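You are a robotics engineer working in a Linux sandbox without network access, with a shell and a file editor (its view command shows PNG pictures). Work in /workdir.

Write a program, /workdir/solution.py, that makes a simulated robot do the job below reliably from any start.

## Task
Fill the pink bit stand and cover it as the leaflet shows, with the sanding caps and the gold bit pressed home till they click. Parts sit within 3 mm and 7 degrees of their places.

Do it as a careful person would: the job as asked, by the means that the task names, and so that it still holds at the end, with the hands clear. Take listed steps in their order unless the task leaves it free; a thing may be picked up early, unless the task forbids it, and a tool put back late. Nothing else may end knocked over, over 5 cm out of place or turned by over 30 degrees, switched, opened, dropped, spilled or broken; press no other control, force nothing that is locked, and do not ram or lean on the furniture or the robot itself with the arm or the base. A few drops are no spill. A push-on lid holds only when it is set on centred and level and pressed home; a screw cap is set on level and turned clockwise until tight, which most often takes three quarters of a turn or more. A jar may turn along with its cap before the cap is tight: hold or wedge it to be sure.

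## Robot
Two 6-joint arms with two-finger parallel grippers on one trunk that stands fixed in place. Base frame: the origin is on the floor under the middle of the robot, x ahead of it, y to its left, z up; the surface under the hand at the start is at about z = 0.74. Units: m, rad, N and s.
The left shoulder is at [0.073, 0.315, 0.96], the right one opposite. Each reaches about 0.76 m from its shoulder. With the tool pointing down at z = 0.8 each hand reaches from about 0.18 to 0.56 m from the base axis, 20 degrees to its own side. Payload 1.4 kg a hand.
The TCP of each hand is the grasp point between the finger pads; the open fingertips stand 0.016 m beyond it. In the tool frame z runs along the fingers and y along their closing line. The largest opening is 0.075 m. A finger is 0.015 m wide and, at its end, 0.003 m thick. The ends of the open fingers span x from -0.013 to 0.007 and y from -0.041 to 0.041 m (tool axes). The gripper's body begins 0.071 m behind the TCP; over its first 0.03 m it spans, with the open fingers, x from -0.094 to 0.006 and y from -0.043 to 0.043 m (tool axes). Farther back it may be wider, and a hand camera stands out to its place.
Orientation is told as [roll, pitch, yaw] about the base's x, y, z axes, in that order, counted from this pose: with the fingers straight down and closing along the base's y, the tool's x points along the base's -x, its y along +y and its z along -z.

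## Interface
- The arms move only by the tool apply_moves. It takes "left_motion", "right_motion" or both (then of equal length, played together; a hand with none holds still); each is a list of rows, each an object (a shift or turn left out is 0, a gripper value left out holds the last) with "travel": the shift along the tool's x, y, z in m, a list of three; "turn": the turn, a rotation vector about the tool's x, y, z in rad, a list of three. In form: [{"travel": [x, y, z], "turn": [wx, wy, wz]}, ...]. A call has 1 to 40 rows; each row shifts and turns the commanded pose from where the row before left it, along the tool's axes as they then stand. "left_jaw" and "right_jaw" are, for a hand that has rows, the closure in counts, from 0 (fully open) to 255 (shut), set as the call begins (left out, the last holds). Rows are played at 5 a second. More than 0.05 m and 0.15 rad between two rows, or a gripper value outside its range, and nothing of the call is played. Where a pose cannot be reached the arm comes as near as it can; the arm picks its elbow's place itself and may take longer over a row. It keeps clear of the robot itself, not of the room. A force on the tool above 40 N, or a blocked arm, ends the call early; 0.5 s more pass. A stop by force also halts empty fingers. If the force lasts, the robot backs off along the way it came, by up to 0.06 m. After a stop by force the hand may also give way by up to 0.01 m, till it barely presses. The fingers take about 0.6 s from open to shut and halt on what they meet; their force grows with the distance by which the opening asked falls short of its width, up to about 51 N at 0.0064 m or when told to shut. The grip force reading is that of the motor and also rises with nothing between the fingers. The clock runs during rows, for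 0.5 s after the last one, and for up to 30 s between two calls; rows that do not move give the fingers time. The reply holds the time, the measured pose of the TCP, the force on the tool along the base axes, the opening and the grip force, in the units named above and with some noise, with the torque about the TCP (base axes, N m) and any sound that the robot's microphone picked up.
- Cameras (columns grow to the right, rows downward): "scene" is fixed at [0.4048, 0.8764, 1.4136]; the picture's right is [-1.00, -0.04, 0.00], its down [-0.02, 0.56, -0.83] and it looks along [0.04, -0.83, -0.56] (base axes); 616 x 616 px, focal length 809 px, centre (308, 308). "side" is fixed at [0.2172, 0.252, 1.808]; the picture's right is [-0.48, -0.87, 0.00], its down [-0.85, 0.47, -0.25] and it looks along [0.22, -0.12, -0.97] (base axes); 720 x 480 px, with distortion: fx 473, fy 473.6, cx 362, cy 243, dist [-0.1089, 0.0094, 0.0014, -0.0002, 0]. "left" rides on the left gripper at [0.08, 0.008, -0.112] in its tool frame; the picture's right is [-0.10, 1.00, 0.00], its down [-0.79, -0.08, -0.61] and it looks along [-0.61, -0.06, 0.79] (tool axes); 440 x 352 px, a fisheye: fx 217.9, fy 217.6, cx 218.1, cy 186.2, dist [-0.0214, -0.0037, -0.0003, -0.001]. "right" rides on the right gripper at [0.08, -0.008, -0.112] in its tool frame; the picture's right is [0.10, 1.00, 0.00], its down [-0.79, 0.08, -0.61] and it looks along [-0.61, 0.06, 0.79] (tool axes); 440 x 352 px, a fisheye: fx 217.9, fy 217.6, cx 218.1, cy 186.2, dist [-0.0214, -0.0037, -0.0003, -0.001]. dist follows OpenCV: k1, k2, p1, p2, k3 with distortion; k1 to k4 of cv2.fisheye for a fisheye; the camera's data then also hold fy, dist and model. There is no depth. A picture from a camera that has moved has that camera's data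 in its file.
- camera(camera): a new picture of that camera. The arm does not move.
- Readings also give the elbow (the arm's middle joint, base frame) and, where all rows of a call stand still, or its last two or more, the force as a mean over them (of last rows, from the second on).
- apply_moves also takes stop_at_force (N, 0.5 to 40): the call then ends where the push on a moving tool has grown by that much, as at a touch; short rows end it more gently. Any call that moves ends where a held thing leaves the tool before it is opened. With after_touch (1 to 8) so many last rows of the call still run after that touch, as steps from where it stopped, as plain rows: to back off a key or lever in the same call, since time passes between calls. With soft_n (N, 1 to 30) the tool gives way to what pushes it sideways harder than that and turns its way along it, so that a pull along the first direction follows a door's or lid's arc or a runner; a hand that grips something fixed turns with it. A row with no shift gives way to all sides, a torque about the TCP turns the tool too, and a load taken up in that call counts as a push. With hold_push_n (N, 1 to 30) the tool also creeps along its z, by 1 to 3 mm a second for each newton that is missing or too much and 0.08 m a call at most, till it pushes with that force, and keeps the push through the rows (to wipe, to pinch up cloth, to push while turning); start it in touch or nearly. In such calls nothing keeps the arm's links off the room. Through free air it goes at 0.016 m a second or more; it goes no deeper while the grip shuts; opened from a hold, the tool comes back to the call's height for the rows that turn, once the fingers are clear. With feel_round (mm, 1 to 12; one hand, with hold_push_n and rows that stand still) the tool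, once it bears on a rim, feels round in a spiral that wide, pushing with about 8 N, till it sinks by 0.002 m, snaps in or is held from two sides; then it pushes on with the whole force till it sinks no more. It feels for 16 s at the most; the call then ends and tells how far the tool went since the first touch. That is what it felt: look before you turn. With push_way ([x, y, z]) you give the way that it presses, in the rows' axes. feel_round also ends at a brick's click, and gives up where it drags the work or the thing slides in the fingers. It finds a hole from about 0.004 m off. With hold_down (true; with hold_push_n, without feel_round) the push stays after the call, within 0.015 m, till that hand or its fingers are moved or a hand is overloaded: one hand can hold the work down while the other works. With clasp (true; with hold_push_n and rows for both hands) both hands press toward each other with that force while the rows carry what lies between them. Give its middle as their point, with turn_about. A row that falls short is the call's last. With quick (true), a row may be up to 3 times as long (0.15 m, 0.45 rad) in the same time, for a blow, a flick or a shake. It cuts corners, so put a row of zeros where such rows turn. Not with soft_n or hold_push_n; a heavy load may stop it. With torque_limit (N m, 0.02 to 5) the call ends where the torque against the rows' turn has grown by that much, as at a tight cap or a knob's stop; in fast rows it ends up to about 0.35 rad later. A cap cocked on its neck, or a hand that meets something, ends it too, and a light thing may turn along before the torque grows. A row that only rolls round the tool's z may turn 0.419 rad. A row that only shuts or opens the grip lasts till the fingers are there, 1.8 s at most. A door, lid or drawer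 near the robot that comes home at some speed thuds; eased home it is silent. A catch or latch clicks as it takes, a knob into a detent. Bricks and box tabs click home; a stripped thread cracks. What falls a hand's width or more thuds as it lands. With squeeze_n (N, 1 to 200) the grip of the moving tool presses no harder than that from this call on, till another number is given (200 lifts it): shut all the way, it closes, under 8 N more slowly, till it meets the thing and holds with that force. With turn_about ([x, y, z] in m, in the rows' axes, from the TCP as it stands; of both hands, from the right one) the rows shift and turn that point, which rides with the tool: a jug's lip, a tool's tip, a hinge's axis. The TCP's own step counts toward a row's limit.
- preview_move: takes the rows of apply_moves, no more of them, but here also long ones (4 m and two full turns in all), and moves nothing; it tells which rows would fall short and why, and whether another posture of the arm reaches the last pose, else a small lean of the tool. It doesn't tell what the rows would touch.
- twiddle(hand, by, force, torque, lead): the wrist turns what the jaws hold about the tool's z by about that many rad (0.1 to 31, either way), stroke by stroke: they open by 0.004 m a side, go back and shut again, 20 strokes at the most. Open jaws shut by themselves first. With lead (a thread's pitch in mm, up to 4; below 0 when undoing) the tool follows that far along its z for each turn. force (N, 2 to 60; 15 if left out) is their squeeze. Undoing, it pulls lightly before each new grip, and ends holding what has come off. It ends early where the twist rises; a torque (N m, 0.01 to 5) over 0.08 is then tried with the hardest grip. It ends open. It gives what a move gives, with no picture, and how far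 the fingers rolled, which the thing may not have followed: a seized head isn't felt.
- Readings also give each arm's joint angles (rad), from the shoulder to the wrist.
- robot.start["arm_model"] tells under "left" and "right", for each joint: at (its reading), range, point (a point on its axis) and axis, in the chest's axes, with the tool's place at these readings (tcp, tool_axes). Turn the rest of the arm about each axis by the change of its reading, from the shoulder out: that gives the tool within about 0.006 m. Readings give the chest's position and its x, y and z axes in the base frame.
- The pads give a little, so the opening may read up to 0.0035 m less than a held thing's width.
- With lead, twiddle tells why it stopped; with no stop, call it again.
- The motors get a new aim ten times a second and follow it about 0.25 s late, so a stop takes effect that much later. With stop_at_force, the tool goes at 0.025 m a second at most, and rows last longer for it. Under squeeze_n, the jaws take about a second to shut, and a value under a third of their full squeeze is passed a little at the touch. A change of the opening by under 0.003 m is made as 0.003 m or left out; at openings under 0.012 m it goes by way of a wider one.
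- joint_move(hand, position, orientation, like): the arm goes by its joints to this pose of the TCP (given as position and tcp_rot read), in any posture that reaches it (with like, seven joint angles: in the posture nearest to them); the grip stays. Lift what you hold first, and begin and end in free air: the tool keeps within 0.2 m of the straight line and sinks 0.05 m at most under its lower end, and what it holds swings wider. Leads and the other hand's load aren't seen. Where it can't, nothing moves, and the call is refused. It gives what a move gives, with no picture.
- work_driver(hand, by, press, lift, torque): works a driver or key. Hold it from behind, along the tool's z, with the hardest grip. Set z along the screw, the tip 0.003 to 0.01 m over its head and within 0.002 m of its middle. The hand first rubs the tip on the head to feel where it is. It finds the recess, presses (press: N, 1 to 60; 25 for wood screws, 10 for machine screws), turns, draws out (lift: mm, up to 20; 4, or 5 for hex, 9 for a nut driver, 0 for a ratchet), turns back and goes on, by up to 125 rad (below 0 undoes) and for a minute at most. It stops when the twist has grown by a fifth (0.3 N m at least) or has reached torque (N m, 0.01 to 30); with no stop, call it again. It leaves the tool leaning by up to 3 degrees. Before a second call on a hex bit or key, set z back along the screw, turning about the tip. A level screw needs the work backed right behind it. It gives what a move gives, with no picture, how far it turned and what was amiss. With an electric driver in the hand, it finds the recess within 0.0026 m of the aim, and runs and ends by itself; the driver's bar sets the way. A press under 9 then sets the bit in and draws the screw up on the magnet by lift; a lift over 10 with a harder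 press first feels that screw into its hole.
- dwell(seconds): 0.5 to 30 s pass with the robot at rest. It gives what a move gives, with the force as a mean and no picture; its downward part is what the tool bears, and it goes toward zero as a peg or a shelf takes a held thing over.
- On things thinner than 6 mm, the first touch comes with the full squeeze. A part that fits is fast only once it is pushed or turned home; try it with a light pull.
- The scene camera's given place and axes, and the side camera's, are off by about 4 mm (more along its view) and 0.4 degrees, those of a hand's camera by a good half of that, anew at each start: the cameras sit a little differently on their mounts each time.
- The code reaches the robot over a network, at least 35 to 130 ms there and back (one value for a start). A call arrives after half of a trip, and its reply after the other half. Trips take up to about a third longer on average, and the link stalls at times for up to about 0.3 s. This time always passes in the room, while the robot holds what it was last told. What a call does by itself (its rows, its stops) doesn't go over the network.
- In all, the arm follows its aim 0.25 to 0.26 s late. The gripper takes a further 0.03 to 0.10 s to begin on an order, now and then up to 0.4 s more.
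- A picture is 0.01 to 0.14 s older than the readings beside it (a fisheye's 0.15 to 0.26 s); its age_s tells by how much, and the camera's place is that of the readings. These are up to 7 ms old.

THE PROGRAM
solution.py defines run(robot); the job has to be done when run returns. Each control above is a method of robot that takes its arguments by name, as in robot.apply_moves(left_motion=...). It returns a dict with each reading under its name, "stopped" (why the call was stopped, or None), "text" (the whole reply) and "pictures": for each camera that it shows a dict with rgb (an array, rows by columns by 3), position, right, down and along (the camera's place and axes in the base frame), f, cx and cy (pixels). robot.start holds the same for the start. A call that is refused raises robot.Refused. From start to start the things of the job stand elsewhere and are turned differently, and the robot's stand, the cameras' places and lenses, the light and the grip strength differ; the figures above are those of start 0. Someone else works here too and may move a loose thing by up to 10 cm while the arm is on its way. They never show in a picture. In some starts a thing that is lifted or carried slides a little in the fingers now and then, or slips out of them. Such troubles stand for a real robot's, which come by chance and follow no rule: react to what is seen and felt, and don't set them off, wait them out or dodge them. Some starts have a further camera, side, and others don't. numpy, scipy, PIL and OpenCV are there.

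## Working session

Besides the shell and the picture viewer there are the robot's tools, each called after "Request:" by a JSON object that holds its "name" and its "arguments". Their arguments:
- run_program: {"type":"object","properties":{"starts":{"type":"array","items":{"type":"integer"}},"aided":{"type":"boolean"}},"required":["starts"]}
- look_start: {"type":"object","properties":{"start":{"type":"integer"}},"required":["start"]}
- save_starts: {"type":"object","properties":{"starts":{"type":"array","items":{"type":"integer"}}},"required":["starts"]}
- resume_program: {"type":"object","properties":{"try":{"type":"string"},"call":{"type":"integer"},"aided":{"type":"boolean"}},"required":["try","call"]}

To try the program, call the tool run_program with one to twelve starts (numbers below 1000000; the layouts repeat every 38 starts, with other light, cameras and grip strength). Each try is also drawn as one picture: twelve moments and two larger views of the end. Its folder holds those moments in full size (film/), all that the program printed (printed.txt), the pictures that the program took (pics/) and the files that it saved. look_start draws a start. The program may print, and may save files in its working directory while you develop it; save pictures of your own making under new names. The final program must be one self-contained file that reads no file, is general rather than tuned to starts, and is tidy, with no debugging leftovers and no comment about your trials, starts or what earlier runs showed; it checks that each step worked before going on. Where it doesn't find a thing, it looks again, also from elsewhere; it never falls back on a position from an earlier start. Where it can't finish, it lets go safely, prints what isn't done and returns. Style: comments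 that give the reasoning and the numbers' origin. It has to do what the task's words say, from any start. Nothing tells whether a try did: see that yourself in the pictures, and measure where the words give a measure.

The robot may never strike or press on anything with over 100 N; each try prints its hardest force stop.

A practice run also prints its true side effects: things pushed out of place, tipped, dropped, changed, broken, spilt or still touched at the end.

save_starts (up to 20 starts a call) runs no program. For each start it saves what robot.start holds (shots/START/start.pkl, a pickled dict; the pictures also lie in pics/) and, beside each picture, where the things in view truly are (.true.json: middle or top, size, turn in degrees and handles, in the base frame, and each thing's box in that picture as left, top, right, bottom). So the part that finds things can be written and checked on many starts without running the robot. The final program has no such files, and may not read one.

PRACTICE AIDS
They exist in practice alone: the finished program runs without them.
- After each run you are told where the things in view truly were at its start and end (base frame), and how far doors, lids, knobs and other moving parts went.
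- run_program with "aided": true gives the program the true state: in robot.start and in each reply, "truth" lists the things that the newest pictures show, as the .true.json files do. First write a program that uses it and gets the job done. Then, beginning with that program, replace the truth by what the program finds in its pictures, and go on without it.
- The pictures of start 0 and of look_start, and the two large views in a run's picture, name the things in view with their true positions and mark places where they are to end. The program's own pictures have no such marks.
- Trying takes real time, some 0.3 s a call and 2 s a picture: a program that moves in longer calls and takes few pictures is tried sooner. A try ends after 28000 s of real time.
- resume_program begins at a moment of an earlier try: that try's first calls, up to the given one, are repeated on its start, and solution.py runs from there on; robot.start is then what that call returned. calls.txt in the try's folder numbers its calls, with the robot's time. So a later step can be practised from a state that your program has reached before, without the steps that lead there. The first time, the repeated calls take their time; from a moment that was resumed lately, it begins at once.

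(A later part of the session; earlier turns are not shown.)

```bash
cd /workdir/src; cat j_scene.py
```

```text
from i_gauge import *


# ---------------------------------------------------------------- what is where

LANDMARK_BOXES = {"tray": TRAY_BOXES, "stand": STAND_BOXES + [CUP_BOX], "plate": [PLATE_BOX, HOLDER_BOX],
                  "cover": [COVER_BOX, KNOB_BOX]}
# The leaflet leans back at the table's far side. Until things are found, all the middle is kept off.
FAR_SIDE = Box((0, -0.7, -0.1), (0.3, 0.7, 0.4), None, frame(rot(EY * 25 * DEG), (0.66, 0, TABLE)))
UNSEEN = {"tray": Box((0.3, -0.1, 0), (0.8, 0.6, 0.80)), "stand": Box((0.3, -0.4, 0), (0.8, 0.3, 0.80)),
          "plate": Box((0.45, -0.5, 0), (0.8, -0.05, 0.855)), "cover": Box((0.3, -0.55, 0), (0.8, -0.05, 0.83))}
FAIR_FIT = 0.3                     # true parts score some 0.6 to 1, shadows and prints less


def best_pose(part, patches, seed, starts):
    """Fit a part from a wide search and from some likely poses; then try it the other way round."""
    tries = [Fit(part, patches, centre, axis, 1.5 * MM, 0.2) for centre, axis in starts]
    if seed is not None:
        tries.append(Fit(part, patches, seed, UP, 3 * MM, 2))
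    best = max(tries, key=lambda fit: fit.score)
    flipped = Fit(part, patches, best.centre, -best.axis, 1.5 * MM, 0.25)
    return max(best, flipped, key=lambda fit: fit.score)


def find_parts(views, boxes, parts, low, high, taken, ghosts):
    """Poses for parts of one colour between two corners, as {part: fit}. taken are balls that other
    parts fill; ghosts are places where the fingers found nothing."""
    colour = parts[0].colour
    seeds = [p.centre for p in parts if p.centre is not None]
    peaks = colour_peaks(views, boxes, colour, low, high, 9 if colour == "mandrel" else len(parts) + 2)
    for score, peak in peaks:
        if score > 0.3 * peaks[0][0] and all(norm(peak - seed) > 7 * MM for seed in seeds):
            seeds.append(peak)
    places = []
    for seed in seeds:
        patches, fits = Patches(views, seed, colour, boxes, taken), {}
        for part in sorted(parts, key=lambda p: "medium" not in p.name):
            # Standing on end is so narrow a niche that a wide search may pass it by.
            starts = [(seed, UP)] + [(f.centre, f.axis) for f in fits.values()][:1]
            starts += [(p.centre, p.axis) for p in parts if p.centre is seed]
            fits[part] = fit = best_pose(part, patches, seed if part.is_cap or not fits else None, starts)
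            fit.merit -= 0.12 * sum(norm(fit.centre - ghost) < 8 * MM for ghost in ghosts)
            if fit.merit < FAIR_FIT - 0.12:
                break
        places.append(fits)
    kept = []
    for fits in sorted(places, key=lambda fits: -max(f.merit for f in fits.values())):
        best = max(fits.values(), key=lambda f: f.merit)
        if best.merit > FAIR_FIT and np.all(norm(taken[:, :3] - best.centre) > taken[:, 3] + 2 * MM):
            kept.append(fits)
            taken = np.r_[taken, [np.r_[best.centre, 6 * MM]]]
    merit = np.array([[fits[p].merit if p in fits else 0 for fits in kept] for p in parts]).reshape(len(parts), -1)
    merit[merit < FAIR_FIT - 0.05] = 0
    return {parts[i]: kept[j][parts[i]] for i, j in zip(*linear_sum_assignment(-merit)) if merit[i, j] > 0}


def find_collet(views, guess, reach):
    """The handpiece's top, a bright ring round a dark hole: (their contrast, its middle)."""
    for step, half in ((0.7 * MM, reach), (0.2 * MM, 0.8 * MM)):
        steps = np.arange(-half, half + step / 2, step)
        cells = guess + np.stack(np.meshgrid(steps, steps, steps[np.abs(steps) < 3 * MM]), -1).reshape(-1, 1, 3)
        score = np.zeros(len(cells))
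        for view in views:
            uv = view.project(cells + np.r_[0.7 * MM * circle(4), 3.7 * MM * circle(12)])
            light = np.log(view.read(uv).mean(-1) + 20)
            score += (np.sort(light[:, 4:])[:, :8].mean(1) - light[:, :4].mean(1)) * view.shows(uv).all(1)
        guess = cells[score.argmax(), 0]
    return score.max() / max(len(views), 1), guess


CLOSE, WIDE = (0.15, 0.18, 0.22), (0.25, 0.29, 0.33)       # distances to look from
SPOTS = grid([0.3, 0.45, 0.6], np.arange(-0.45, 0.5, 0.18), TABLE + 0.01).reshape(-1, 3)     # views that span the table
USUAL = {"tray": (0.48, 0.2), "stand": (0.47, 0), "plate": (0.54, -0.28), "cover": (0.48, -0.3)}   # where to look first
HAZE = Box((0.33, -0.7, 0), (0.9, 0.7, TABLE + 0.025))     # a hand that only looks stays over whatever may lie there


class Scene:
    """What is known of the things on the table, and the looking that keeps it true."""

    def __init__(self, rig):
        self.rig, self.tracker, self.parts = rig, rig.tracker, make_parts()
        self.seats = {}                    # for each part that is in its place, its frame in the stand's
        self.loads = dict.fromkeys(HANDS, NO_LOAD)
        self.ghosts = []
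        self.surveyed = False

    def boxes(self, *but):
        return [box.at(self.tracker.body(name)) for name in self.tracker.anchor if name not in but
                for box in LANDMARK_BOXES[name]]

    def balls(self, *but):
        return np.concatenate([NO_LOAD] + [p.balls() for p in self.parts.values()
                                           if p.centre is not None and p not in but])

    def fixed(self, *but):
        boxes = self.boxes(*but)
        unseen = [box for name, box in UNSEEN.items() if name not in self.tracker.anchor or
                  name == "tray" and not self.surveyed]
        return Room(boxes + unseen + [FAR_SIDE], map(box_balls, boxes))

    def loose(self, *but):
        return Room([], [self.balls(*but)])

    def room(self, *but):
        return Room(self.fixed(*but).boxes, [self.balls(*but)])

    def stow(self, hand):
        if gap(self.rig.pose(hand), PARKED[hand])[0] > 0.04:
            self.rig.travel(hand, PARKED[hand], self.room(), self.loads[hand])

    def look(self, hand, marks=("tray", "stand")):
        covers = [ball_cloud(p.balls()) for p in self.parts.values() if p.centre is not None]
        covers += [carry(self.rig.pose(h), ball_cloud(load)) for h, load in self.loads.items() if 0 < len(load) < 20]
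        view = self.rig.look(hand, marks, covers)
        for name, seat in self.seats.items():
            self.parts[name].put(self.tracker.body("stand") @ seat)
        if "plate" in view.marks and self.parts["handpiece"].last is None and "handpiece" not in self.seats:
            self.parts["handpiece"].put(self.tracker.body("plate") @ frame(None, HOLDER))
        DEV.view(view, self)  #DEV
        return view

    def scan(self, target, count, distances=CLOSE, marks=("tray", "stand"), hand=None, steep=52 * DEG, jaw=0.004):
        """Pictures of a point from some clear, near and unlike places."""
        rig = self.rig
        hand = hand or ("left" if target[1] > 0 else "right")
        if not len(self.loads[OTHER[hand]]):
            self.stow(OTHER[hand])
        room = self.room()
        room.boxes.append(HAZE)
        poses, sight = rig.viewpoints(hand, target, room, distances)
        if not len(poses):
            poses, sight = rig.viewpoints(hand, target, room, WIDE)
        if not len(poses):
            return []
        lines = target - sight[:, None] * np.geomspace(0.08, 0.6, 10)[:, None]
        hidden = np.any(self.room("cover").near(target, 0.2).distance(lines) < MM, 1)
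        way, postures = unit(sight), rig.arms[hand].angles(poses)
        worth = (-1.2 * np.log(norm(sight)) - 0.7 * hidden - 0.7 * np.abs(np.arcsin(-way[:, 2]) - steep)
                 + 0.15 * RANDOM.random(len(poses)))
        views, novelty = [], np.ones(len(poses))
        for _ in range(count):
            i = np.argmax(worth + 1.3 * novelty - 0.08 * np.abs(postures - rig.q[hand]).max(1))
            rig.travel(hand, poses[i], room, jaw=jaw)
            views.append(self.look(hand, marks))
            novelty = np.minimum(novelty, angle(way, way[i]))
        return views

    def spots(self, near):
        return SPOTS[np.argsort(norm(SPOTS[:, :2] - near[:2]))]

    def find_landmark(self, name, hand=None, **options):
        """Two pictures of a landmark from afar, at first where it was or usually is, then anywhere."""
        first = self.tracker.body(name)[:3, 3] if name in self.tracker.anchor else np.r_[USUAL[name], TABLE]
        marks = [m for m in LANDMARKS if m == name or m in ("tray", "stand") and m in self.tracker.anchor]
        for spot in [first, first, *self.spots(first)]:
            views = self.scan(spot, 2, WIDE, marks, hand if spot is first else None, 60 * DEG, **options)
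            if any(name in view.marks for view in views):
                return views
        raise Setback("the " + name + " is not to be seen")

    def survey(self):
        """Find everything. The first pictures are taken with open jaws, which place the cameras."""
        for hand in HANDS:
            self.stow(hand)
        views = self.find_landmark("tray", "left", jaw=WIDE_OPEN) + self.find_landmark("stand", "left", jaw=WIDE_OPEN)
        for name in ("stand", "plate", "cover"):
            self.find_landmark(name, "right", jaw=WIDE_OPEN)
        tray = self.tracker.body("tray")[:3, 3] + UP * 0.015
        views += self.scan(tray, 6, (0.18, 0.2, 0.23), hand="left")
        self.update([view for view in views if "tray" in view.marks], tray, 0.19)
        self.surveyed = True

    def update(self, views, centre, reach, wanted=None):
        """Take in what some views show within reach of a point. The rings have the bits' colours."""
        views = [view.without([carry(self.tracker.body("stand"), hole + 0.009 * circle(12))
                               for hole in HOLES.values()], 0) for view in views]
        boxes = self.boxes("cover")
        low, high = np.r_[centre[:2] - reach, TABLE + 3 * MM], np.r_[centre[:2] + reach, TABLE + 0.06]
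        for colour in COLOURS[BACKGROUNDS:]:
            group = [p for p in self.parts.values() if p.colour == colour and p.name not in self.seats
                     and (p.centre is None or norm((p.centre - centre)[:2]) < reach - 0.01)]
            doubtful = [p for p in group if p.centre is None or p is wanted or not self.unmoved(p, views, boxes)]
            if doubtful:
                found = find_parts(views, boxes, group, low, high, self.balls(*group), self.ghosts)
                for part in group:
                    if part in found:
                        part.centre, part.axis = found[part].centre, found[part].axis
                        part.axis = UP if part.axis[2] > np.cos(14 * DEG) else part.axis
                        part.come_to_rest(boxes)
                        DEV.fit(part, found[part], self)  #DEV
                    elif part.centre is not None:
                        DEV.log("lost", part.name)  #DEV
                        part.lose(part.centre)

    def unmoved(self, part, views, boxes):
        fit = Fit(part, Patches(views, part.centre, part.colour, boxes, NO_LOAD), part.centre, part.axis, MM, 0.05)
        return fit.visible < 0.4 or fit.merit > FAIR_FIT + 0.1 and norm(fit.centre - part.centre) < 2.5 * MM

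    def locate(self, part):
        """Look afresh at a part and its neighbours; search the table if it is not where it was."""
        near = next(p for p in (part.centre, part.last, self.tracker.body("tray")[:3, 3]) if p is not None)
        for spot in [near, near, *self.spots(near)]:
            if part.centre is None:
                self.update(self.scan(spot, 4 if spot is near else 3, (0.2, 0.23, 0.26)), spot, 0.15)
            if part.centre is not None:
                self.update(self.scan(part.centre, 3), part.centre, 0.06, part)
            if part.centre is not None:
                return
        raise Setback("the " + part.name + " is not to be found")

    def locate_collet(self, top, reach):
        """The middle of the handpiece's top, from steep views."""
        marks = ("stand",) if "handpiece" in self.seats else ("tray", "stand", "plate")
        for _ in range(2):
            contrast, found = find_collet(self.scan(top, 3, CLOSE, marks, "right", 75 * DEG), top, reach)
            DEV.log("collet", round(contrast, 2), (found - top) / MM)  #DEV
            if contrast > 0.2:
                return found
        raise Setback("the handpiece's top is not to be seen")

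    def recheck(self, part, hand):
        """From over a part, just before the hand goes down: by how much it lies off, as this hand sees it."""
        view = self.look(hand)
        if part.colour not in PALETTE:
            return np.zeros(3)
        patches = Patches([view], part.centre, part.colour, self.boxes("cover"), NO_LOAD)
        if not patches.views:
            return np.zeros(3)
        steps = np.arange(-4, 4.1, 0.4) * MM
        shifts = grid(steps, steps, 0).reshape(-1, 3)
        head, _, visible = patches.judge(part, part.centre + shifts, np.tile(part.axis, (len(shifts), 1)))
        quality = head / (visible + 0.05) + 0.3
        i = np.argmax(quality - (norm(shifts) / (10 * MM)) ** 2)
        DEV.log("recheck", round(quality[i], 2), round(visible[i] / patches.weight[0], 2), shifts[i] / MM, view.marks)  #DEV
        if visible[i] < 0.6 * patches.weight[0]:
            return np.zeros(3)
        if quality[i] < 0.12:
            raise Setback("the " + part.name + " is no longer where it was")
        return 0.7 * shifts[i] * (quality[i] > FAIR_FIT)

    def seat_error(self, part, seat, views):
        """How far a part is from a seat in the stand (its frame there), or None if it is not about."""
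        goal = self.tracker.body("stand") @ seat
        centre, boxes = carry(goal, UP * part.middle), self.boxes("cover")
        patches = Patches(views, centre, part.colour, boxes, NO_LOAD)
        fit = max((Fit(part, patches, centre + UP * h, UP, 1.2 * MM, 0.06) for h in (0, 5 * MM)), key=lambda f: f.score)
        DEV.log("seat", part.name, round(fit.merit, 2), round(fit.quality, 2), round(fit.visible, 2), (fit.centre - centre) / MM, round(angle(fit.axis, UP) / DEG))  #DEV
        if fit.quality > FAIR_FIT and norm((fit.centre - centre)[:2]) < 4 * MM and fit.axis[2] > 0.9:
            return fit.centre - centre
```

```bash
cd /workdir/src; cat k_job.py; cat ../devkit.py ../build.py ../lv.py
```

```text
from j_scene import *


# ---------------------------------------------------------------- the job

SIZES = ("small", "medium", "large")
STEPS = [("orange", "blue", "green"), ("yellow", "pink", "white"), tuple(size + " mandrel" for size in SIZES),
         tuple(size + " cap" for size in SIZES), ("purple", "red"), ("cover",), ("handpiece",), ("gold",)]
ATTEMPTS = 9                       # for each thing; laying it out to take it anew uses one up
PINCH = np.array([0, 0, 0.012])    # the point of the tool that has to be exact in a grasp
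THUMB = np.array([0.0018, 0, TIP])     # the middle of the shut fingertips
COVER_SEAT = UP * STAND_BOXES[0].high[2]
CUP_FLOOR = np.array([*CUP[:2], STAND_BOXES[0].high[2]])


class Socket:
    """A place in the stand's frame for a part's foot. The foot meets it at the mouth, is surely in from
    one depth on, is let go at another and comes to rest at a third. play scales the search for it."""

    def __init__(self, mouth, sure, let_go, rest, play=MM):
        self.mouth, self.sure, self.let_go, self.play = mouth, sure, let_go, play
        self.seat = frame(None, mouth - UP * rest)


class Job:
    def __init__(self, robot):
        self.rig = Rig(robot)
        self.scene = Scene(self.rig)
        self.tracker, self.parts = self.rig.tracker, self.scene.parts
        self.done = set()
        self.tried = {name: [] for step in STEPS for name in step}      # grasps, so that the next differs
        self.bias = dict.fromkeys(HANDS, np.array([-0.5 * MM, 0]))       # where holes have turned out to be
        self.collet = None                 # the handpiece's top, in the stand's frame
        self.part = self.grip = None       # what is held, and how

    def stand(self):
        return self.tracker.body("stand")

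    def socket(self, part):
        """The holes have a cone from 1 mm over the block's top to 1 mm under it. A cap comes to rest on
        its mandrel's collar, and the mandrel tapers for its top 4 mm."""
        if part.name in HOLES:
            return Socket(HOLES[part.name] + UP * MM, 5.5 * MM, 11 * MM, HOLE_DEPTH + MM)
        if part.is_cap:
            mandrel = self.parts[part.name.replace("cap", "mandrel")]
            shaft = mandrel.length - mandrel.profile[0, 0]
            top = HOLES[mandrel.name] + UP * (mandrel.length - HOLE_DEPTH)
            return Socket(top, 6 * MM, min(shaft - 2.5 * MM, 12 * MM), shaft, 1.3 * MM)
        if part.name == "handpiece":
            depth = CUP[2] - CUP_FLOOR[2]
            return Socket(CUP, 8 * MM, depth - MM, depth, 1.6 * MM)
        return Socket(self.collet, 5.5 * MM, 10 * MM, 16 * MM)

    def goal(self, part):
        """The part's frame when it is let go, and the loose things to keep clear of then."""
        socket = self.socket(part)
        below = self.parts.get(part.name.replace("cap", "mandrel"))
        return self.stand() @ frame(None, socket.mouth - UP * socket.let_go), self.scene.loose(part, below)

    def onward(self, part):
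        goal, loose = self.goal(part)
        return {hand: goal_risks(self.rig.arms[hand], part, goal, self.scene.fixed(), loose) for hand in HANDS}

    # ------------------------------------------------------------ taking and laying down

    def plan(self, part, onward=None, ignored=()):
        fixed, loose = self.scene.fixed(), self.scene.loose(*ignored)
        hands = [hand for hand in HANDS if norm(part.centre - SHOULDER[hand]) < 0.8]
        return min([Plan()] + [best_grasp(self.rig.arms[hand], hand, part, onward and onward[hand], fixed, loose,
                                          self.tried[part.name]) for hand in hands], key=lambda plan: plan.risk)

    def choose(self, part):
        """The least risky next move: take the part to its goal, lay it out, or lay out one that is in
        its way. Returns the part to take, the grasp, and whether it is for the goal."""
        direct = self.plan(part, self.onward(part))
        options = [(direct.risk, part, direct, True)]
        if direct.risk > 0.17:
            aside = self.plan(part)
            options.append((aside.risk + 0.1, part, aside, False))
        for other in self.parts.values():
            if (min(o[0] for o in options) > 0.3 and other is not part and other.centre is not None
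                    and other.name not in self.scene.seats and norm(other.centre - part.centre) < 0.05):
                first = self.plan(other)
                options.append((first.risk + self.plan(part, None, [other]).risk + 0.1, other, first, False))
        DEV.log("options", [(round(o[0], 2), o[1].name, o[3]) for o in options])  #DEV
        risk, *choice = min(options, key=lambda option: option[0])
        if risk > 1:
            raise Setback("no way to take the " + part.name)
        return choice

    def hold(self, part, grip):
        self.part, self.grip = part, grip
        self.scene.loads[grip.hand] = part.balls(grip.held)

    def drop(self):
        """The hand no longer has its load; it will be looked for from under the fingers on."""
        hand = self.grip.hand
        if self.part and self.part.centre is None:
            self.part.lose(np.r_[self.rig.pose(hand)[:2, 3], TABLE + 0.01])
        self.scene.loads[hand], self.part, self.grip = NO_LOAD, None, None

    def descend(self, hand, origin, goal):
        """Come down on a place from over it; the last stretch is short, so that it is straight."""
        for height, tries in ((0.012, 3), (0, 2)):
            self.rig.bring(hand, origin, goal + UP * height)
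            self.rig.settle(hand, origin, goal + UP * height, tries=tries)

    def take(self, part, plan):
        rig, scene, hand, height = self.rig, self.scene, plan.hand, way_down(part)[-1]
        DEV.plan("take", part, plan)  #DEV
        scene.stow(OTHER[hand])
        rig.travel(hand, shifted(plan.pose, UP * height), scene.room(), jaw=plan.opening)
        shift = scene.recheck(part, hand)
        self.tried[part.name].append(plan.pose)
        self.descend(hand, PINCH, carry(plan.pose, PINCH) + shift)
        DEV.log("miss", (carry(plan.pose, PINCH) + shift - carry(rig.pose(hand), PINCH)) / MM, "push", rig.push(hand))  #DEV
        DEV.snap(hand, "down", scene)  #DEV
        rig.play(hand, [], hold=6, jaw=0, squeeze_n=25 if part.is_cap else 200)
        width = rig.opening(hand)
        DEV.log("width", width / MM, "planned", round(plan.width / MM, 1))  #DEV
        if not 1.2 * MM < width < plan.width + 5 * MM:
            scene.ghosts += [part.centre] * (width < 2 * MM)
            rig.jaws(hand, plan.opening)
            raise Setback("the fingers did not close on the " + part.name)
        way = part.axis if part.is_bit and part.axis[2] > 0.8 else UP         # out of its hole
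        part.lose(part.centre)
        self.hold(part, plan)
        rig.move(hand, way * 0.5 * height, 0.01)
        rig.rise(hand, 0.6 * height)
        self.still_held()

    def still_held(self):
        if self.rig.opening(self.grip.hand) < 1.2 * MM:
            raise Setback("it slipped out of the fingers")

    def lay_out(self):
        """Put the held part on the bare end of the table, pointing the way that suits its goal."""
        rig, scene, part, grip = self.rig, self.scene, self.part, self.grip
        later = {hand: risks[SLANTS.searchsorted(54 * DEG)] for hand, risks in self.onward(part).items()}
        plan, lying = best_lay(rig.arms, grip, part, later, scene.fixed(), scene.loose())
        DEV.plan("lay", part, plan)  #DEV
        if lying is None:
            raise Setback("nowhere to lay the " + part.name)
        scene.stow(OTHER[grip.hand])
        rig.travel(grip.hand, shifted(plan.pose, UP * 0.035), scene.room(), scene.loads[grip.hand])
        scene.look(grip.hand)
        self.descend(grip.hand, PINCH, carry(plan.pose, PINCH))
        rig.jaws(grip.hand, max(plan.opening, rig.opening(grip.hand) + LET_GO))
        part.put(lying)
        self.tried[part.name].clear()
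        self.drop()
        rig.rise(grip.hand, 0.045)

    def measure(self):
        """Show the held part to the other hand. It may turn out to be another size than it was taken for."""
        rig, scene, grip, hand = self.rig, self.scene, self.grip, self.grip.hand
        showing, looking = gauge_poses(rig.arms, hand)
        rig.travel(hand, showing, scene.room(), scene.loads[hand])
        width = rig.opening(hand) + MM
        kin = [p for p in self.parts.values() if p.colour == self.part.colour and p.name not in self.scene.seats]
        kin = [p for p in kin if np.abs(2 * p.radii - width).min() < 1.5 * MM] or [self.part]
        for aside in (0, 0.012, -0.012):
            rig.travel(OTHER[hand], shifted(looking, EX * aside), scene.room(), jaw=0.004)
            view = side_view(rig.picture(OTHER[hand]), rig.pose(hand), width)
            fits = [(*gauge(view, part, grip.held), part) for part in kin if view]
            share, held, part = max(fits, key=lambda f: f[0] + 0.05 * (f[2] is self.part), default=(0, None, None))
            DEV.gauge(view, fits, grip, width)  #DEV
            if share > 0.55:
                break
        scene.stow(OTHER[hand])
        if share <= 0.55:
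            raise Setback("how the " + self.part.name + " is held is not to be seen")
        if part is not self.part:
            self.part.centre, self.part.axis = part.centre, part.axis
            part.lose(None)
        grip.held, grip.width = held, width
        self.hold(part, grip)

    # ------------------------------------------------------------ putting in

    def sink(self, hand, origin, level, depths):
        """Lower a point of the tool to depths under a level, stage by stage, until it is stopped: it then
        lags behind the command, by about a millimetre for 2.5 N. Returns the depth reached and the lag."""
        rig = self.rig
        free, asked = rig.push(hand), level - carry(rig.pose(hand), origin)[2]
        for depth in depths:
            rig.move(hand, -UP * (depth - asked), 0.004)
            asked, reached = depth, level - carry(rig.pose(hand), origin)[2]
            if asked - reached > (1.3 * MM if rig.push(hand) > free + 4.5 else 4 * MM):
                break
        return reached, asked - reached

    def thread(self, socket, pokes=12):
        """Feel for a hole with the held part's foot. Each poke that is stopped speaks against the ground
        it touched, and the next goes where the hole is then likeliest."""
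        rig, hand, foot = self.rig, self.grip.hand, self.grip.held[:3, 3]
        ahead = unit((rig.pose(hand)[:3, 2] - rig.pose(hand)[:3, 0]) * (1, 1, 0))
        axes = np.array([ahead, cross(UP, ahead)])
        steps = np.arange(-5, 5.1, 0.25)
        spots = grid(steps, steps, 0)[..., :2]
        chance = np.exp(-np.sum((spots / (1.1, 0.9)) ** 2, -1) / 2) + 0.04 * np.exp(-np.sum(spots ** 2, -1) / 12)
        spots = self.bias[hand] + spots * socket.play
        depths = np.r_[3 * MM, socket.sure, np.linspace(socket.sure, socket.let_go, 3)[1:]]
        for poke in range(pokes):
            if poke % 4 == 0:
                self.scene.look(hand, ("stand",))
            mouth = carry(self.stand(), socket.mouth)
            spot = spots.reshape(-1, 2)[ndimage.gaussian_filter(chance, 2).argmax()]
            rig.bring(hand, foot, mouth + spot @ axes + UP * 3.5 * MM)
            rig.settle(hand, foot, mouth + spot @ axes + UP * 2.5 * MM, 0.5 * socket.play, 3)
            start = axes @ (carry(rig.pose(hand), foot) - mouth)
            depth, lag = self.sink(hand, foot, mouth[2], depths)
            end = axes @ (carry(rig.pose(hand), foot) - mouth)
            DEV.log("poke", spot / MM, start / MM, end / MM, "depth", round(depth / MM, 1), "lag", round(lag / MM, 1), "push", rig.push(hand), DEV.truth(self.part, self, carry(rig.pose(hand), foot)))  #DEV
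            self.still_held()
            if depth > socket.sure:
                self.bias[hand] = self.bias[hand] + 0.3 * (end - self.bias[hand]) * (MM / socket.play) ** 2
                return
            for touched in (start, end):
                chance *= 1 - 0.7 * np.exp(-np.sum(((spots - touched) / (0.65 * socket.play)) ** 2, -1) / 2)
            rig.move(hand, UP * (depth + lag + 7 * MM))
        raise Setback("the " + self.part.name + " did not go in")

    def press(self, hand, origin, most):
        """Push straight down until something clicks or the force is reached; then ease off. The soft arm
        would slide outward under the load, so each step also takes back the drift."""
        rig = self.rig
        clicks, before, spot = rig.clicks, rig.aim[hand], carry(rig.pose(hand), origin)
        for _ in range(30):
            drift = (carry(rig.pose(hand), origin) - spot) * (1, 1, 0)
            if rig.clicks > clicks or rig.push(hand) > most or norm(drift) > 6 * MM:
                break
            rig.move(hand, -0.9 * drift - UP * 1.8 * MM)
            DEV.log("  press", (carry(rig.pose(hand), origin) - spot) / MM, rig.push(hand), rig.clicks - clicks)  #DEV
        return rig.clicks > clicks, before

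    def thumb(self, hand, top, most):
        """Press on a point with the shut fingertips, as upright as the arm can hold them there."""
        rig, scene = self.rig, self.scene
        azimuth, tilt = (a.ravel() for a in np.meshgrid(bearing(hand, top) + np.arange(-90, 91, 15) * DEG, SLANTS))
        poses = placed(tool_axes(azimuth, tilt), top, THUMB)
        under = Room([], [scene.balls()[norm((scene.balls()[:, :3] - top)[:, :2]) > 6 * MM]])
        risks = pose_risks(rig.arms[hand], poses, 0, scene.fixed(), under, (0, 0.02)) + 0.15 * tilt ** 2
        rig.travel(hand, shifted(poses[risks.argmin()], UP * 0.02), scene.room(), jaw=0)
        before = self.stand()
        scene.look(hand, ("stand",))
        top = carry(self.stand() @ inverse(before), top)
        rig.bring(hand, THUMB, top + UP * 4 * MM)
        rig.settle(hand, THUMB, top + UP * 2.5 * MM)
        clicked, eased = self.press(hand, THUMB, most)
        rig.follow(hand, rig.straight(hand, rig.pose(hand), shifted(rig.pose(hand), eased[:3, 3] - rig.aim[hand][:3, 3])), 0.01)
        rig.rise(hand, 0.03)
        return clicked

    def put_in(self):
        rig, scene, part, grip, hand = self.rig, self.scene, self.part, self.grip, self.grip.hand
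        socket, (goal, loose) = self.socket(part), self.goal(part)
        poses, risks = goal_plan(rig.arms[hand], goal, grip.held, grip.width, scene.fixed(), loose, way_down(part))
        DEV.log("goal risk", risks.min().round(2), "slant", round(slant_of(grip.held) / DEG))  #DEV
        if risks.min() > 0.4:
            raise Setback("the " + part.name + " cannot be put in as it is held")
        over = shifted(poses[risks.argmin()], UP * (socket.let_go + 0.012))
        rig.travel(hand, over, scene.room(), scene.loads[hand])
        clicks = rig.clicks
        self.thread(socket)
        if part.name == "gold" and rig.clicks == clicks:
            self.press(hand, grip.held[:3, 3], 30)
        rig.jaws(hand, grip.width + LET_GO)
< truncated lines 269-294 >
...e has some play in its cup, so its collet has to be looked for."""
        top = carry(self.stand(), CUP_FLOOR + UP * self.parts["handpiece"].length)
        self.collet = carry(inverse(self.stand()), self.scene.locate_collet(top, 6 * MM))

    def install(self, part):
        """One attempt to get a part into its place."""
        if part.name == "handpiece":
            part.centre = self.scene.locate_collet(part.point(part.length), 6 * MM) - UP * (part.length - part.middle)
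        else:
            self.scene.locate(part)
        part, plan, for_goal = self.choose(part)
        self.take(part, plan)
        if not for_goal:
            return self.lay_out()
        for again in (True, False):
            self.measure()
            part = self.part
            try:
                clicked = self.put_in()
                break
            except Setback as setback:             # it may have moved in the fingers
                if not again or not self.grip:
                    raise
                DEV.log("again:", setback)  #DEV
                self.still_held()
                self.rig.rise(plan.hand, way_down(part)[-1])
        self.confirm(part, plan.hand, clicked)
        self.done.add(part.name)

    # ------------------------------------------------------------ the cover

    def take_cover(self):
        """Take it by the knob, in a way that also suits one of its two like turns on the stand."""
        rig, scene = self.rig, self.scene
        scene.find_landmark("cover")
        scene.scan(carry(self.tracker.body("cover"), UP * 0.04), 2, (0.2, 0.23), list(LANDMARKS))
        cover, lifts = self.tracker.body("cover"), (0, 0.01, 0.03, 0.12)
        DEV.cover("found", self)  #DEV
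        azimuth, tilt, height = (a.ravel() for a in np.meshgrid(SPINS, SLANTS, np.arange(66, 73, 1.5) * MM))
        held = inverse_all(placed(tool_axes(azimuth, tilt), height[:, None] * UP, (0.001, 0, 0.01)))
        own = Room([COVER_BOX]).clearance(inverse_all(held), 0.04)
        keep = (own > 1.5 * MM) & (own < 3.2 * MM)
        held, poses, fixed = held[keep], cover @ inverse_all(held[keep]), scene.fixed("cover")
        options = []
        for hand in HANDS:
            first = pose_risks(rig.arms[hand], poses, 0.04, fixed, scene.loose(), lifts) + 0.1 * tilt[keep] ** 2
            for turn in (0, np.pi):
                seat = frame(rot(UP * turn), COVER_SEAT)
                goals = self.stand() @ seat @ inverse_all(held)
                risks = first + pose_risks(rig.arms[hand], goals, 0.03, fixed, scene.loose(), (0, 0.08))
                risks += 0.02 * norm(rig.arms[hand].angles(goals, 1) - rig.arms[hand].angles(poses, 1))
                i = risks.argmin()
                options.append((Plan(risks[i], hand, poses[i], 0.04, held[i], 0.018), seat))
        plan, seat = min(options, key=lambda option: option[0].risk)
        DEV.log("cover plan", plan.hand, round(plan.risk, 2), plan.pose[:3, 2].round(2).tolist(), "y in cover", plan.held[1, :3].round(2).tolist())  #DEV
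        if plan.risk > 1:
            raise Setback("no way to take the cover")
        scene.stow(OTHER[plan.hand])
        rig.travel(plan.hand, shifted(plan.pose, UP * 0.04), scene.room(), jaw=plan.opening)
        if "cover" not in scene.look(plan.hand, list(LANDMARKS)).marks or gap(cover, self.tracker.body("cover"))[0] > 0.01:
            raise Setback("the cover is no longer where it was")
        DEV.cover("hover", self)  #DEV
        self.descend(plan.hand, PINCH, carry(self.tracker.body("cover") @ inverse(plan.held), PINCH))
        rig.play(plan.hand, [], hold=6, jaw=0, squeeze_n=200)
        DEV.log("width", rig.opening(plan.hand) / MM)  #DEV
        if abs(rig.opening(plan.hand) - 0.017) > 3 * MM:
            rig.jaws(plan.hand, plan.opening)
            raise Setback("the fingers did not close on the cover's knob")
        self.grip = plan
        rims = np.concatenate([box_balls(Box(COVER_BOX.low, (*COVER_BOX.high[:2], z)), 0.012) for z in (0, 0.059)])
        scene.loads[plan.hand] = np.c_[carry(plan.held, rims[:, :3]), rims[:, 3]]
        return seat

    def watch_cover(self, both):
        """Measure how the cover is held and where it is, in the same pictures as the stand."""
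        grip, hand = self.grip, self.grip.hand
        self.tracker.place("cover", self.rig.pose(hand) @ grip.held, IN_HAND)
        views = [self.scene.look(hand, ("stand", "cover"))]
        if both:
            middle = carry(self.tracker.body("cover"), UP * 0.02)
            views += self.scene.scan(middle, 1, (0.2, 0.23, 0.26), ("stand", "cover"), OTHER[hand], 45 * DEG)
        DEV.cover("watch " + str([v.marks for v in views]), self)  #DEV
        grip.held = inverse(self.rig.pose(hand)) @ self.tracker.body("cover")

    def cover_error(self, seat):
        """How far the cover's lower corners are from their places, at the most: (sideways, up)."""
        corners = COVER_BOX.corners()[::2]
        off = carry(self.tracker.body("cover"), corners) - carry(self.stand() @ seat, corners)
        return norm(off[:, :2]).max(), off[:, 2].max()

    def put_cover(self):
        rig, scene = self.rig, self.scene
        seat = self.take_cover()
        grip, hand, drop = self.grip, self.grip.hand, STAND_TOP - COVER_SEAT[2]
        rig.move(hand, UP * 0.02, 0.008)
        rig.rise(hand, 0.1)
        self.watch_cover(False)

        def over(height):
            return shifted(self.stand() @ seat, UP * height) @ inverse(grip.held)

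        rig.travel(hand, over(0.07), scene.room("cover"), scene.loads[hand])
        for attempt in range(6):
            for height, both in ((0.06, False), (drop + 5 * MM, True))[attempt > 0:]:
                self.watch_cover(False)
                rig.align(hand, over(height), grip.held[:3, 3])
                self.watch_cover(both)
            rig.align(hand, over(drop + 2.5 * MM), grip.held[:3, 3])
            depth, lag = self.sink(hand, grip.held[:3, 3], TABLE + STAND_TOP, np.array([3, 6, 9, 13]) * MM)
            self.still_held()
            self.watch_cover(True)
            DEV.log("cover depth", depth / MM, lag / MM, np.array(self.cover_error(seat)) / MM)  #DEV
            if self.cover_error(seat)[1] < 4 * MM:
                break
            rig.move(hand, UP * (depth + lag + 6 * MM))
        rig.jaws(hand, grip.opening)
        self.drop()
        rig.rise(hand, 0.04)
        self.tracker.place("cover", self.tracker.body("cover"), IN_HAND)
        views = scene.scan(carry(self.stand(), UP * 0.03), 3, (0.2, 0.23), ("stand", "cover"), hand)
        DEV.cover("end " + str([v.marks for v in views]) + str(np.array(self.cover_error(seat)) / MM), self)  #DEV
        if max(self.cover_error(seat)) > 3.5 * MM or not any("cover" in view.marks for view in views):
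            raise Setback("the cover does not sit")
        self.done.add("cover")

    # ------------------------------------------------------------ the whole

    def free_hands(self):
        """Get clear after a setback: lay down what is still held, and raise the hands."""
        rig = self.rig
        if self.grip and rig.opening(self.grip.hand) < 1.2 * MM:
            self.drop()
        for hand in HANDS:
            if rig.pose(hand)[2, 3] < TABLE + 0.1:
                rig.rise(hand, 0.04)
        if self.part:
            self.lay_out()

    def work(self):
        self.scene.survey()
        for step in STEPS:
            spent = dict.fromkeys(step, 0)
            while todo := [name for name in step if name not in self.done and spent[name] < ATTEMPTS]:
                name = min(todo, key=lambda name: spent[name] // 2 + self.hardship(name))
                spent[name] += 1
                DEV.log("=====", name, spent[name], "t", self.rig.reply["time_s"])  #DEV
                try:
                    self.put_cover() if name == "cover" else self.install(self.parts[name])
                except Setback as setback:
                    print("Setback:", setback)
                    DEV.log("!!!!! SETBACK", setback)  #DEV
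                    self.free_hands()

    def hardship(self, name):
        """Upright parts go first, and those not yet found last: taking one away may bare another."""
        part = self.parts.get(name)
        return 1 if part is None or part.centre is None else 0.5 * (part.axis[2] < 0.8)


def run(robot):
    job = Job(robot)
    DEV.job = job  #DEV
    job.work()
    for hand in HANDS:
        job.scene.stow(hand)
    missing = [name for step in STEPS for name in step if name not in job.done]
    print("Not done: " + ", ".join(missing) if missing else "All is in its place.")
"""dev only: logging object DEV, given the solution's globals"""
import os,pickle,time,copy,traceback,numpy as np,cv2
np.set_printoptions(precision=1,suppress=True,linewidth=200)
def key(n): return n.replace(' polisher','').replace(' brush bit','').replace(' felt bit','').replace('sanding ','').replace('drill ','').replace('clear dust ','').replace('bit ','')
class Spy:
    def __init__(s,robot,D): s.r=robot; s.D=D; s.Refused=robot.Refused; s.start=robot.start; s.n=0; s.note(robot.start)
    def note(s,r):
        for t in r.get('truth',[]): s.D.T[key(t['name'])]=t; s.D.Tn[key(t['name'])]=s.n
        odd=[l for l in r.get('text','').splitlines() if l.startswith(('heard','stopped'))]
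        if odd or r.get('stopped'): s.D.log('   <<',s.n,odd,r.get('stopped'))
        return r
    def camera(s,camera): s.n+=1; return s.note(s.r.camera(camera=camera))
    def apply_moves(s,**k): s.n+=1; return s.note(s.r.apply_moves(**k))
    def dwell(s,**k): s.n+=1; return s.note(s.r.dwell(**k))
class Dev:
    def __init__(s,G):
        s.G=G; s.f=open('log.txt','a'); s.T={}; s.Tn={}; s.k=0; s.X=None; s.job=None; os.makedirs('views',exist_ok=True)
        s.start=int(os.getcwd().split('start')[-1]) if 'start' in os.getcwd() else -1
    def wrap(s,robot): s.spy=Spy(robot,s); s.T0=dict(s.T); return s.spy
    def log(s,*a):
        a=[round(float(x),2) if isinstance(x,(float,np.floating)) else x for x in a]
        print(*a,file=s.f,flush=True)
    def save(s,v,tag,**extra):
        rig=s.job.rig; d=dict(v.__dict__); d.pop('rgb'); d['shared']={}; d['raw']=cv2.imencode('.png',v.raw)[1]; d['free']=cv2.imencode('.png',v.free)[1]
        d.update(gain=rig.gain[v.camera].copy(),poses={h:rig.pose(h) for h in rig.q},openings={h:rig.opening(h) for h in rig.q},bodies={n:rig.tracker.body(n) for n in rig.tracker.anchor},
                 tag=tag,truth=dict(s.T),X=s.world(),call=s.spy.n,parts={n:(p.centre,p.axis) for n,p in s.job.parts.items()},**extra)
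        s.k+=1; pickle.dump(d,open(f'views/{s.k:03d}.pkl','wb')); s.log(f'  [v{s.k} {tag} {v.camera[0]} {"".join(m[0] for m in v.marks)} call {s.spy.n}]')
    def view(s,v,scene): s.save(v,'look')
    def snap(s,hand,tag,scene): s.save(s.job.rig.picture(hand),tag)
    def world(s):
        G=s.G; T=s.job.tracker
        if 'stand' in s.T and 'stand' in T.anchor and (s.X is None or s.k<16):
            st=s.T['stand']; S=T.body('stand')
            c=[G['flat_frame'](*st['centre'][:2],st['yaw']*G['DEG']+k*np.pi)@G['frame'](None,(-0.0243,0,0)) for k in (0,1)]
            St=min(c,key=lambda M:G['gap'](M,S)[1]); s.X=G['flat_frame'](S[0,3],S[1,3],np.arctan2(S[1,0],S[0,0]))@G['inverse'](St)
        return s.X
    def true(s,name):
        if name not in s.T or s.world() is None: return None
        t=s.T[name]; y=np.radians(t['yaw']+90); tl=np.radians(t['tilt'])
        return s.G['carry'](s.X,t['centre']),s.X[:3,:3]@np.array([np.cos(y)*np.sin(tl),np.sin(y)*np.sin(tl),np.cos(tl)]),t
    def fit(s,part,fit,scene):
        t=s.true(part.name); e=''
        if t: e=f'err {(part.point(part.length/2)-t[0])*1000} tilt {t[2]["tilt"]}'
        s.log('  fit',part.name,f'm{fit.merit:.2f}',(part.centre*1000).round().astype(int).tolist(),part.axis.round(2).tolist(),e)
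    def plan(s,tag,part,p):
        if p.pose is None: return s.log(tag,part.name,'none')
        s.log(tag,part.name,p.hand,f'risk {p.risk:.2f} slant {s.G["slant_of"](p.held)*57.3:.0f} w {p.width*1000:.1f} open {p.opening*1000:.0f} z',p.pose[:3,2].round(2).tolist(),'foot',p.held[:3,3]*1000,'h',s.G['height_of_hand'](p.pose[None],p.opening)*1000)
    def gauge(s,view,fits,grip,width):
        if view is None: return s.log('  gauge: no fingers')
        s.save(view,'gauge',expected=grip.held,width=width,fits=[(a,M,p.name) for a,M,p in fits])
        for a,M,p in fits: s.log('  gauge',p.name,round(a,2),'foot shift',(M[:3,3]-grip.held[:3,3])*1000,'swing',round((s.G['slant_of'](M)-s.G['slant_of'](grip.held))*57.3))
    def truth(s,part,job,foot): return ''
    def cover(s,tag,job):
        t=s.true('cover'); C=job.tracker.body('cover'); e=''
        if t: e=f'err {(s.G["carry"](C,(0,0,0.0375))-t[0])*1000} yaw {(np.degrees(np.arctan2(C[1,0],C[0,0])-np.arctan2(s.X[1,0],s.X[0,0]))-t[2]["yaw"]+90)%180-90:.1f} tilt {np.degrees(s.G["angle"](C[:3,2],(0,0,1))):.1f}/{t[2]["tilt"]}'
        s.log('  cover',tag,(C[:3,3]*1000).round(1).tolist(),e)
import sys,glob,re
mode=sys.argv[1]; text=''
for f in sorted(glob.glob('/workdir/src/[a-z]_*.py')):
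    t=open(f).read(); t=re.sub(r'^from [a-z]_\w+ import \*\n','',t,flags=re.M); text+=t
text=re.sub(r'\n{4,}','\n\n\n',text)
if mode=='final':
    text=''.join(l for l in text.splitlines(True) if '#DEV' not in l); assert 'DEV' not in text
else:
    text+='''

import sys; sys.path.insert(0,'/workdir')
import devkit,traceback,time
DEV=devkit.Dev(globals())
_run=run
def run(robot):
    t0=time.process_time()
    try: _run(DEV.wrap(robot))
    except Exception: DEV.log(traceback.format_exc()); print(traceback.format_exc()[-600:])
    print('t',round(DEV.job.rig.reply['time_s']),'cpu',round(time.process_time()-t0),'calls',DEV.spy.n,'views',DEV.k)
'''+''.join(a+'\n' for a in sys.argv[2:])
open('/workdir/solution.py','w').write(text); compile(text,'s','exec'); print(len(text.splitlines()),'lines')
"""load dev views: python lv.py RUN cols ids... [cover]"""
import sys,pickle,glob; sys.path.insert(0,'/workdir/src')
from k_job import *
from sv import show,sheet,crop
np.set_printoptions(precision=1,suppress=True,linewidth=170)
def load(run,k):
    d=pickle.load(open(f'/workdir/runs/{run}/views/{k:03d}.pkl','rb')); v=View.__new__(View); v.__dict__.update(d)
    v.raw=cv2.imdecode(d['raw'],-1); v.free=cv2.imdecode(d['free'],-1); v.rgb=v.raw.astype(np.float32)*v.gain.astype(np.float32); return v
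def dots(im,uv,c=(0,255,0),s=1):
    for p in uv: cv2.circle(im,tuple(int(round(x*s+(s-1)/2)) for x in p),0,c,-1)
if __name__=='__main__':
    ims=[]; ov=[a for a in sys.argv[3:] if a in LANDMARKS]
    for k in [int(a) for a in sys.argv[3:] if a.isdigit()]:
        v=load(sys.argv[1],k); im=show(v,False)
        for n in ov:
            if n in v.bodies and v.tag!='gauge': L=v.seen_from(v.bodies[n]); dots(im,L.project(LANDMARKS[n][0](L.eye).point))
        cv2.putText(im,f'{k} {v.tag} '+''.join(m[0] for m in v.marks),(5,340),0,0.6,(0,255,255),2); ims.append(im)
    sheet(ims,int(sys.argv[2]))
```

```bash
cd /workdir/src; sed -n 262,300p k_job.py; cat ../sv.py ../stuck1.py; cat ../runs/019_start0/log.txt | head -80
```

```text
        over = shifted(poses[risks.argmin()], UP * (socket.let_go + 0.012))
        rig.travel(hand, over, scene.room(), scene.loads[hand])
        clicks = rig.clicks
        self.thread(socket)
        if part.name == "gold" and rig.clicks == clicks:
            self.press(hand, grip.held[:3, 3], 30)
        rig.jaws(hand, grip.width + LET_GO)
        part.put(self.stand() @ socket.seat)
        self.drop()
        rig.rise(hand, way_down(part)[-1])
        return rig.clicks > clicks

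    def confirm(self, part, hand, clicked):
        """See that a part sits in its place, and press it home if it has to click or is stuck high."""
        scene, seat = self.scene, self.socket(part).seat
        if part.name == "handpiece":
            scene.seats[part.name] = seat
            return self.find_top()
        clicks = part.is_cap or part.name == "gold"
        for most in (22, 34, 34, 0):
            error = scene.seat_error(part, seat, scene.scan(part.centre, 2, CLOSE, ("stand",), hand, 45 * DEG))
            if error is None:
                raise Setback("the " + part.name + " is not in its place")
            if clicked or not clicks and error[2] < 2.5 * MM:
                scene.seats[part.name] = seat
                return
            if most:
                top = carry(self.stand() @ seat, UP * part.length) + error * (0.5, 0.5, 1)
                clicked = self.thumb(hand, top, most if clicks else 8)
        raise Setback("the " + part.name + " does not go home")

    def find_top(self):
        """The handpiece has some play in its cup, so its collet has to be looked for."""
        top = carry(self.stand(), CUP_FLOOR + UP * self.parts["handpiece"].length)
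        self.collet = carry(inverse(self.stand()), self.scene.locate_collet(top, 6 * MM))

    def install(self, part):
        """One attempt to get a part into its place."""
        if part.name == "handpiece":
import sys,pickle,glob; sys.path.insert(0,'/workdir/src')
from f_rig import *
np.set_printoptions(precision=2,suppress=True,linewidth=170)
def survey(s):
    V,truth,T=pickle.load(open(sorted(glob.glob(f'/workdir/runs/*_start{s}/survey.pkl'))[-1],'rb'))
    for v in V: v.rgb=v.raw.astype(np.float32)*v.gain.astype(np.float32)
    return V,truth,T
def show(v,mask=True):
    im=np.clip(v.rgb*1.15,0,255)[...,::-1].astype(np.uint8).copy()
    if mask: cv2.drawContours(im,cv2.findContours(v.free,cv2.RETR_LIST,cv2.CHAIN_APPROX_NONE)[0],-1,(0,255,0),1)
    return im
def sheet(ims,cols,out='view/a.png',scale=1):
    ims=list(ims)
    while len(ims)%cols: ims.append(ims[0]*0)
    cv2.imwrite(out,cv2.resize(np.vstack([np.hstack(ims[i:i+cols]) for i in range(0,len(ims),cols)]),None,fx=scale,fy=scale,interpolation=cv2.INTER_CUBIC))
if __name__=='__main__':
    V,truth,T=survey(sys.argv[1]); sheet([show(v) for v in V[1:]],4)
STARTS=[1,2,3,4,5,6,8,10,14,18,23,25,31,37]
def key(n): return n.replace(' polisher','').replace(' brush bit','').replace(' felt bit','').replace('sanding ','').replace('drill ','').replace('clear dust ','').replace('bit ','')
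def truth_world(truth,T):
    """truth in the tracker's world, tied by the tray"""
    sm=truth['small mandrel']; yaw=(sm['yaw']+90)*DEG
    Tt=flat_frame(*sm['centre'][:2],yaw)@frame(None,(-0.032,0.016,0)); X=T.body('tray')@inverse(Tt)
    out={}
    for n,t in truth.items():
        y=(t['yaw']+90)*DEG; tl=t['tilt']*DEG
        out[key(n)]=(carry(X,t['centre']),X[:3,:3]@np.array([np.cos(y)*np.sin(tl),np.sin(y)*np.sin(tl),np.cos(tl)]),t)
    return out,X
def crop(v,p,half,size=120):
    c=v.project(p); s=size/(2*half*v.scale(p))
    return cv2.warpAffine(np.clip(255*(v.rgb[...,::-1]/230)**0.8,0,255).astype(np.uint8),np.array([[s,0,size/2-s*c[0]],[0,s,size/2-s*c[1]]]),(size,size),flags=cv2.INTER_CUBIC),(lambda X:((v.project(X)-c)*s+size/2))
import json,glob,sys; sys.path.insert(0,'src')
from f_rig import *
from devkit import key
L={'orange':42,'blue':47,'green':42,'yellow':42,'pink':47,'white':42,'small mandrel':39,'medium mandrel':43,'large mandrel':48,'purple':43,'red':41}
for s in range(38):
    T={}
    for f in glob.glob(f'shots/{s}/pics/*.true.json'):
        for t in json.load(open(f))['things']: T[key(t['name'])]=t
    sm=T['small mandrel']; R=flat_frame(*sm['centre'][:2],(sm['yaw']+90)*DEG)@frame(None,(-0.032,0.016,0)); row=[]
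    for n,l in L.items():
        t=T.get(n)
        if t is None: continue
        p=carry(inverse(R),t['centre']); d=(p-TRAY_HOLES)[:,:2]; i=norm(d).argmin()
        if p[2]>0.017 and (norm(d[i])>0.0015 or t['tilt']>5): row.append(f"{n} at {(p*1000).round().astype(int).tolist()} off {(d[i]*1000).round().astype(int).tolist()} tilt {t['tilt']}")
        elif abs(p[0])<0.049 and abs(p[1])<0.0666 and p[2]<0.02: row.append(f"INSIDE {n} {(p*1000).round().astype(int).tolist()} tilt {t['tilt']}")
    print(s,R[:2,3].round(3),sm['yaw'],sm['tilt'],'; '.join(row))
  [v1 look l t call 4]
  [v2 look l t call 6]
  [v3 look l ts call 8]
  [v4 look l ts call 10]
  [v5 look r ts call 13]
  [v6 look r ts call 15]
  [v7 look r p call 17]
  [v8 look r sp call 19]
  [v9 look r tsc call 21]
  [v10 look r c call 23]
  [v11 look l ts call 26]
  [v12 look l t call 28]
  [v13 look l ts call 30]
  [v14 look l ts call 32]
  [v15 look l ts call 34]
  [v16 look l ts call 36]
  fit orange m0.57 [501, 288, 779] [0.0, 0.0, 1.0] err [ 0.4  0.4 -0.7] tilt 4
  fit blue m0.64 [525, 279, 781] [0.0, 0.0, 1.0] err [-0.8  0.  -0.2] tilt 0
  fit green m0.44 [565, 185, 748] [0.57, 0.61, -0.54] err [-5.5  4.7  8.4] tilt 90
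  fit yellow m0.66 [424, 308, 746] [-0.43, 0.9, -0.01] err [-1.1 -0.1 -0.8] tilt 93
  fit pink m0.55 [572, 278, 746] [-0.27, -0.96, 0.02] err [-0.9 -0.2 -0. ] tilt 90
  fit white m0.58 [566, 237, 746] [0.03, 1.0, 0.06] err [-0.6  0.5 -0.2] tilt 90
  fit purple m0.66 [525, 247, 781] [0.0, 0.0, 1.0] err [-0.2  0.1 -0.2] tilt 0
  fit red m0.57 [461, 215, 778] [0.0, 0.0, 1.0] err [-0.3 -0.3 -0.2] tilt 0
  fit small cap m0.58 [424, 181, 751] [0.04, 1.0, -0.06] err [-1.  -0.5 -0.4] tilt 90
  fit medium cap m0.57 [425, 272, 755] [0.0, 0.0, 1.0] err [-0.7 -0.4 -0. ] tilt 0
  fit large cap m0.58 [424, 232, 757] [0.0, 0.0, 1.0] 
  fit small mandrel m0.53 [524, 215, 779] [0.0, 0.0, 1.0] err [-0.5 -0.5 -0.2] tilt 0
  fit medium mandrel m0.57 [395, 250, 745] [0.67, -0.74, -0.05] err [-0.7 -0.6 -0.4] tilt 94
  fit large mandrel m0.49 [576, 263, 747] [0.96, 0.22, -0.16] err [-1.8 -0.4 -0.7] tilt 100
  fit gold m0.41 [492, 183, 778] [0.0, 0.0, 1.0] 
===== orange 1 t 89.1
  [v17 look l t call 38]
  [v18 look l ts call 40]
  [v19 look l ts call 42]
  fit orange m0.63 [501, 288, 779] [0.0, 0.0, 1.0] err [ 0.6  0.7 -0.7] tilt 4
options [(np.float64(0.0), 'orange', True)]
take orange left risk 0.00 slant 5 w 12.0 open 29 z [0.08, -0.03, -1.0] foot [-0.4  0.  39.9] h [28.6]
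  [v20 look l ts call 44]
recheck 0.57 1.0 [-0.  -0.4  0. ] ['tray', 'stand']
miss [-0.1  0.4 -0.2] push 0.7
  [v21 down l  call 48]
width 11.6 planned 12.0
   << 52 ['stopped in row 9 (left hand): the held thing left the tool; the commanded pose is now the measured one'] stopped in row 9 (left hand): the held thing left the tool; the commanded pose is now the measured one
!!!!! SETBACK the left arm stopped: stopped in row 9 (left hand): the held thing left the tool; the commanded pose is now the measured one
===== blue 1 t 134.3
  [v22 look l  call 54]
  [v23 look l  call 56]
  [v24 look l  call 58]
  fit orange m0.58 [493, 216, 779] [0.0, 0.0, 1.0] err [-0.9  2.5 -4.7] tilt 11
  fit blue m0.58 [519, 214, 784] [0.0, 0.0, 1.0] err [-0.6  2.2 -2.2] tilt 13
lost purple
options [(np.float64(0.01), 'blue', True)]
take blue left risk 0.01 slant 7 w 12.0 open 29 z [0.12, -0.02, -0.99] foot [ 0.6  0.  37. ] h [28.5]
  [v25 look l  call 60]
recheck 0.62 1.0 [-0.4 -0.8  0. ] []
miss [ 0.1 -0.3 -0.6] push 3.3
  [v26 down l  call 64]
   << 65 ['stopped in row 1 (left hand): the force on the tool passed its limit at 40 N (the readings are from after the stop); the commanded pose is now the measured one'] stopped in row 1 (left hand): the force on the tool passed its limit at 40 N (the readings are from after the stop); the commanded pose is now the measured one
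!!!!! SETBACK the left arm stopped: stopped in row 1 (left hand): the force on the tool passed its limit at 40 N (the readings are from after the stop); the commanded pose is now the measured one
===== orange 2 t 160.8
  [v27 look l  call 68]
  [v28 look l  call 70]
  [v29 look l  call 72]
  fit orange m0.64 [497, 218, 779] [0.0, 0.0, 1.0] err [-0.1  4.  -3.7] tilt 11
lost blue
  fit purple m0.58 [529, 184, 788] [0.0, 0.0, 1.0] err [ 0.1  3.3 -3.1] tilt 14
lost red
  fit small mandrel m0.31 [534, 160, 743] [1.0, 0.01, 0.01] err [-11.9  10.7 -37.7] tilt 13
lost gold
options [(np.float64(0.01), 'orange', True)]
take orange left risk 0.01 slant 2 w 12.0 open 31 z [0.01, 0.03, -1.0] foot [-2.3  0.  39.6] h [28.7]
  [v30 look l  call 74]
recheck 0.49 1.0 [1.6 0.8 0. ] []
miss [0.1 0.1 0.5] push 0.1
  [v31 down l  call 81]
width 10.6 planned 12.0
   << 85 ['heard: thud'] None
   << 86 ['heard: thud, thud, thud'] None
  [v32 gauge r  call 87]
```

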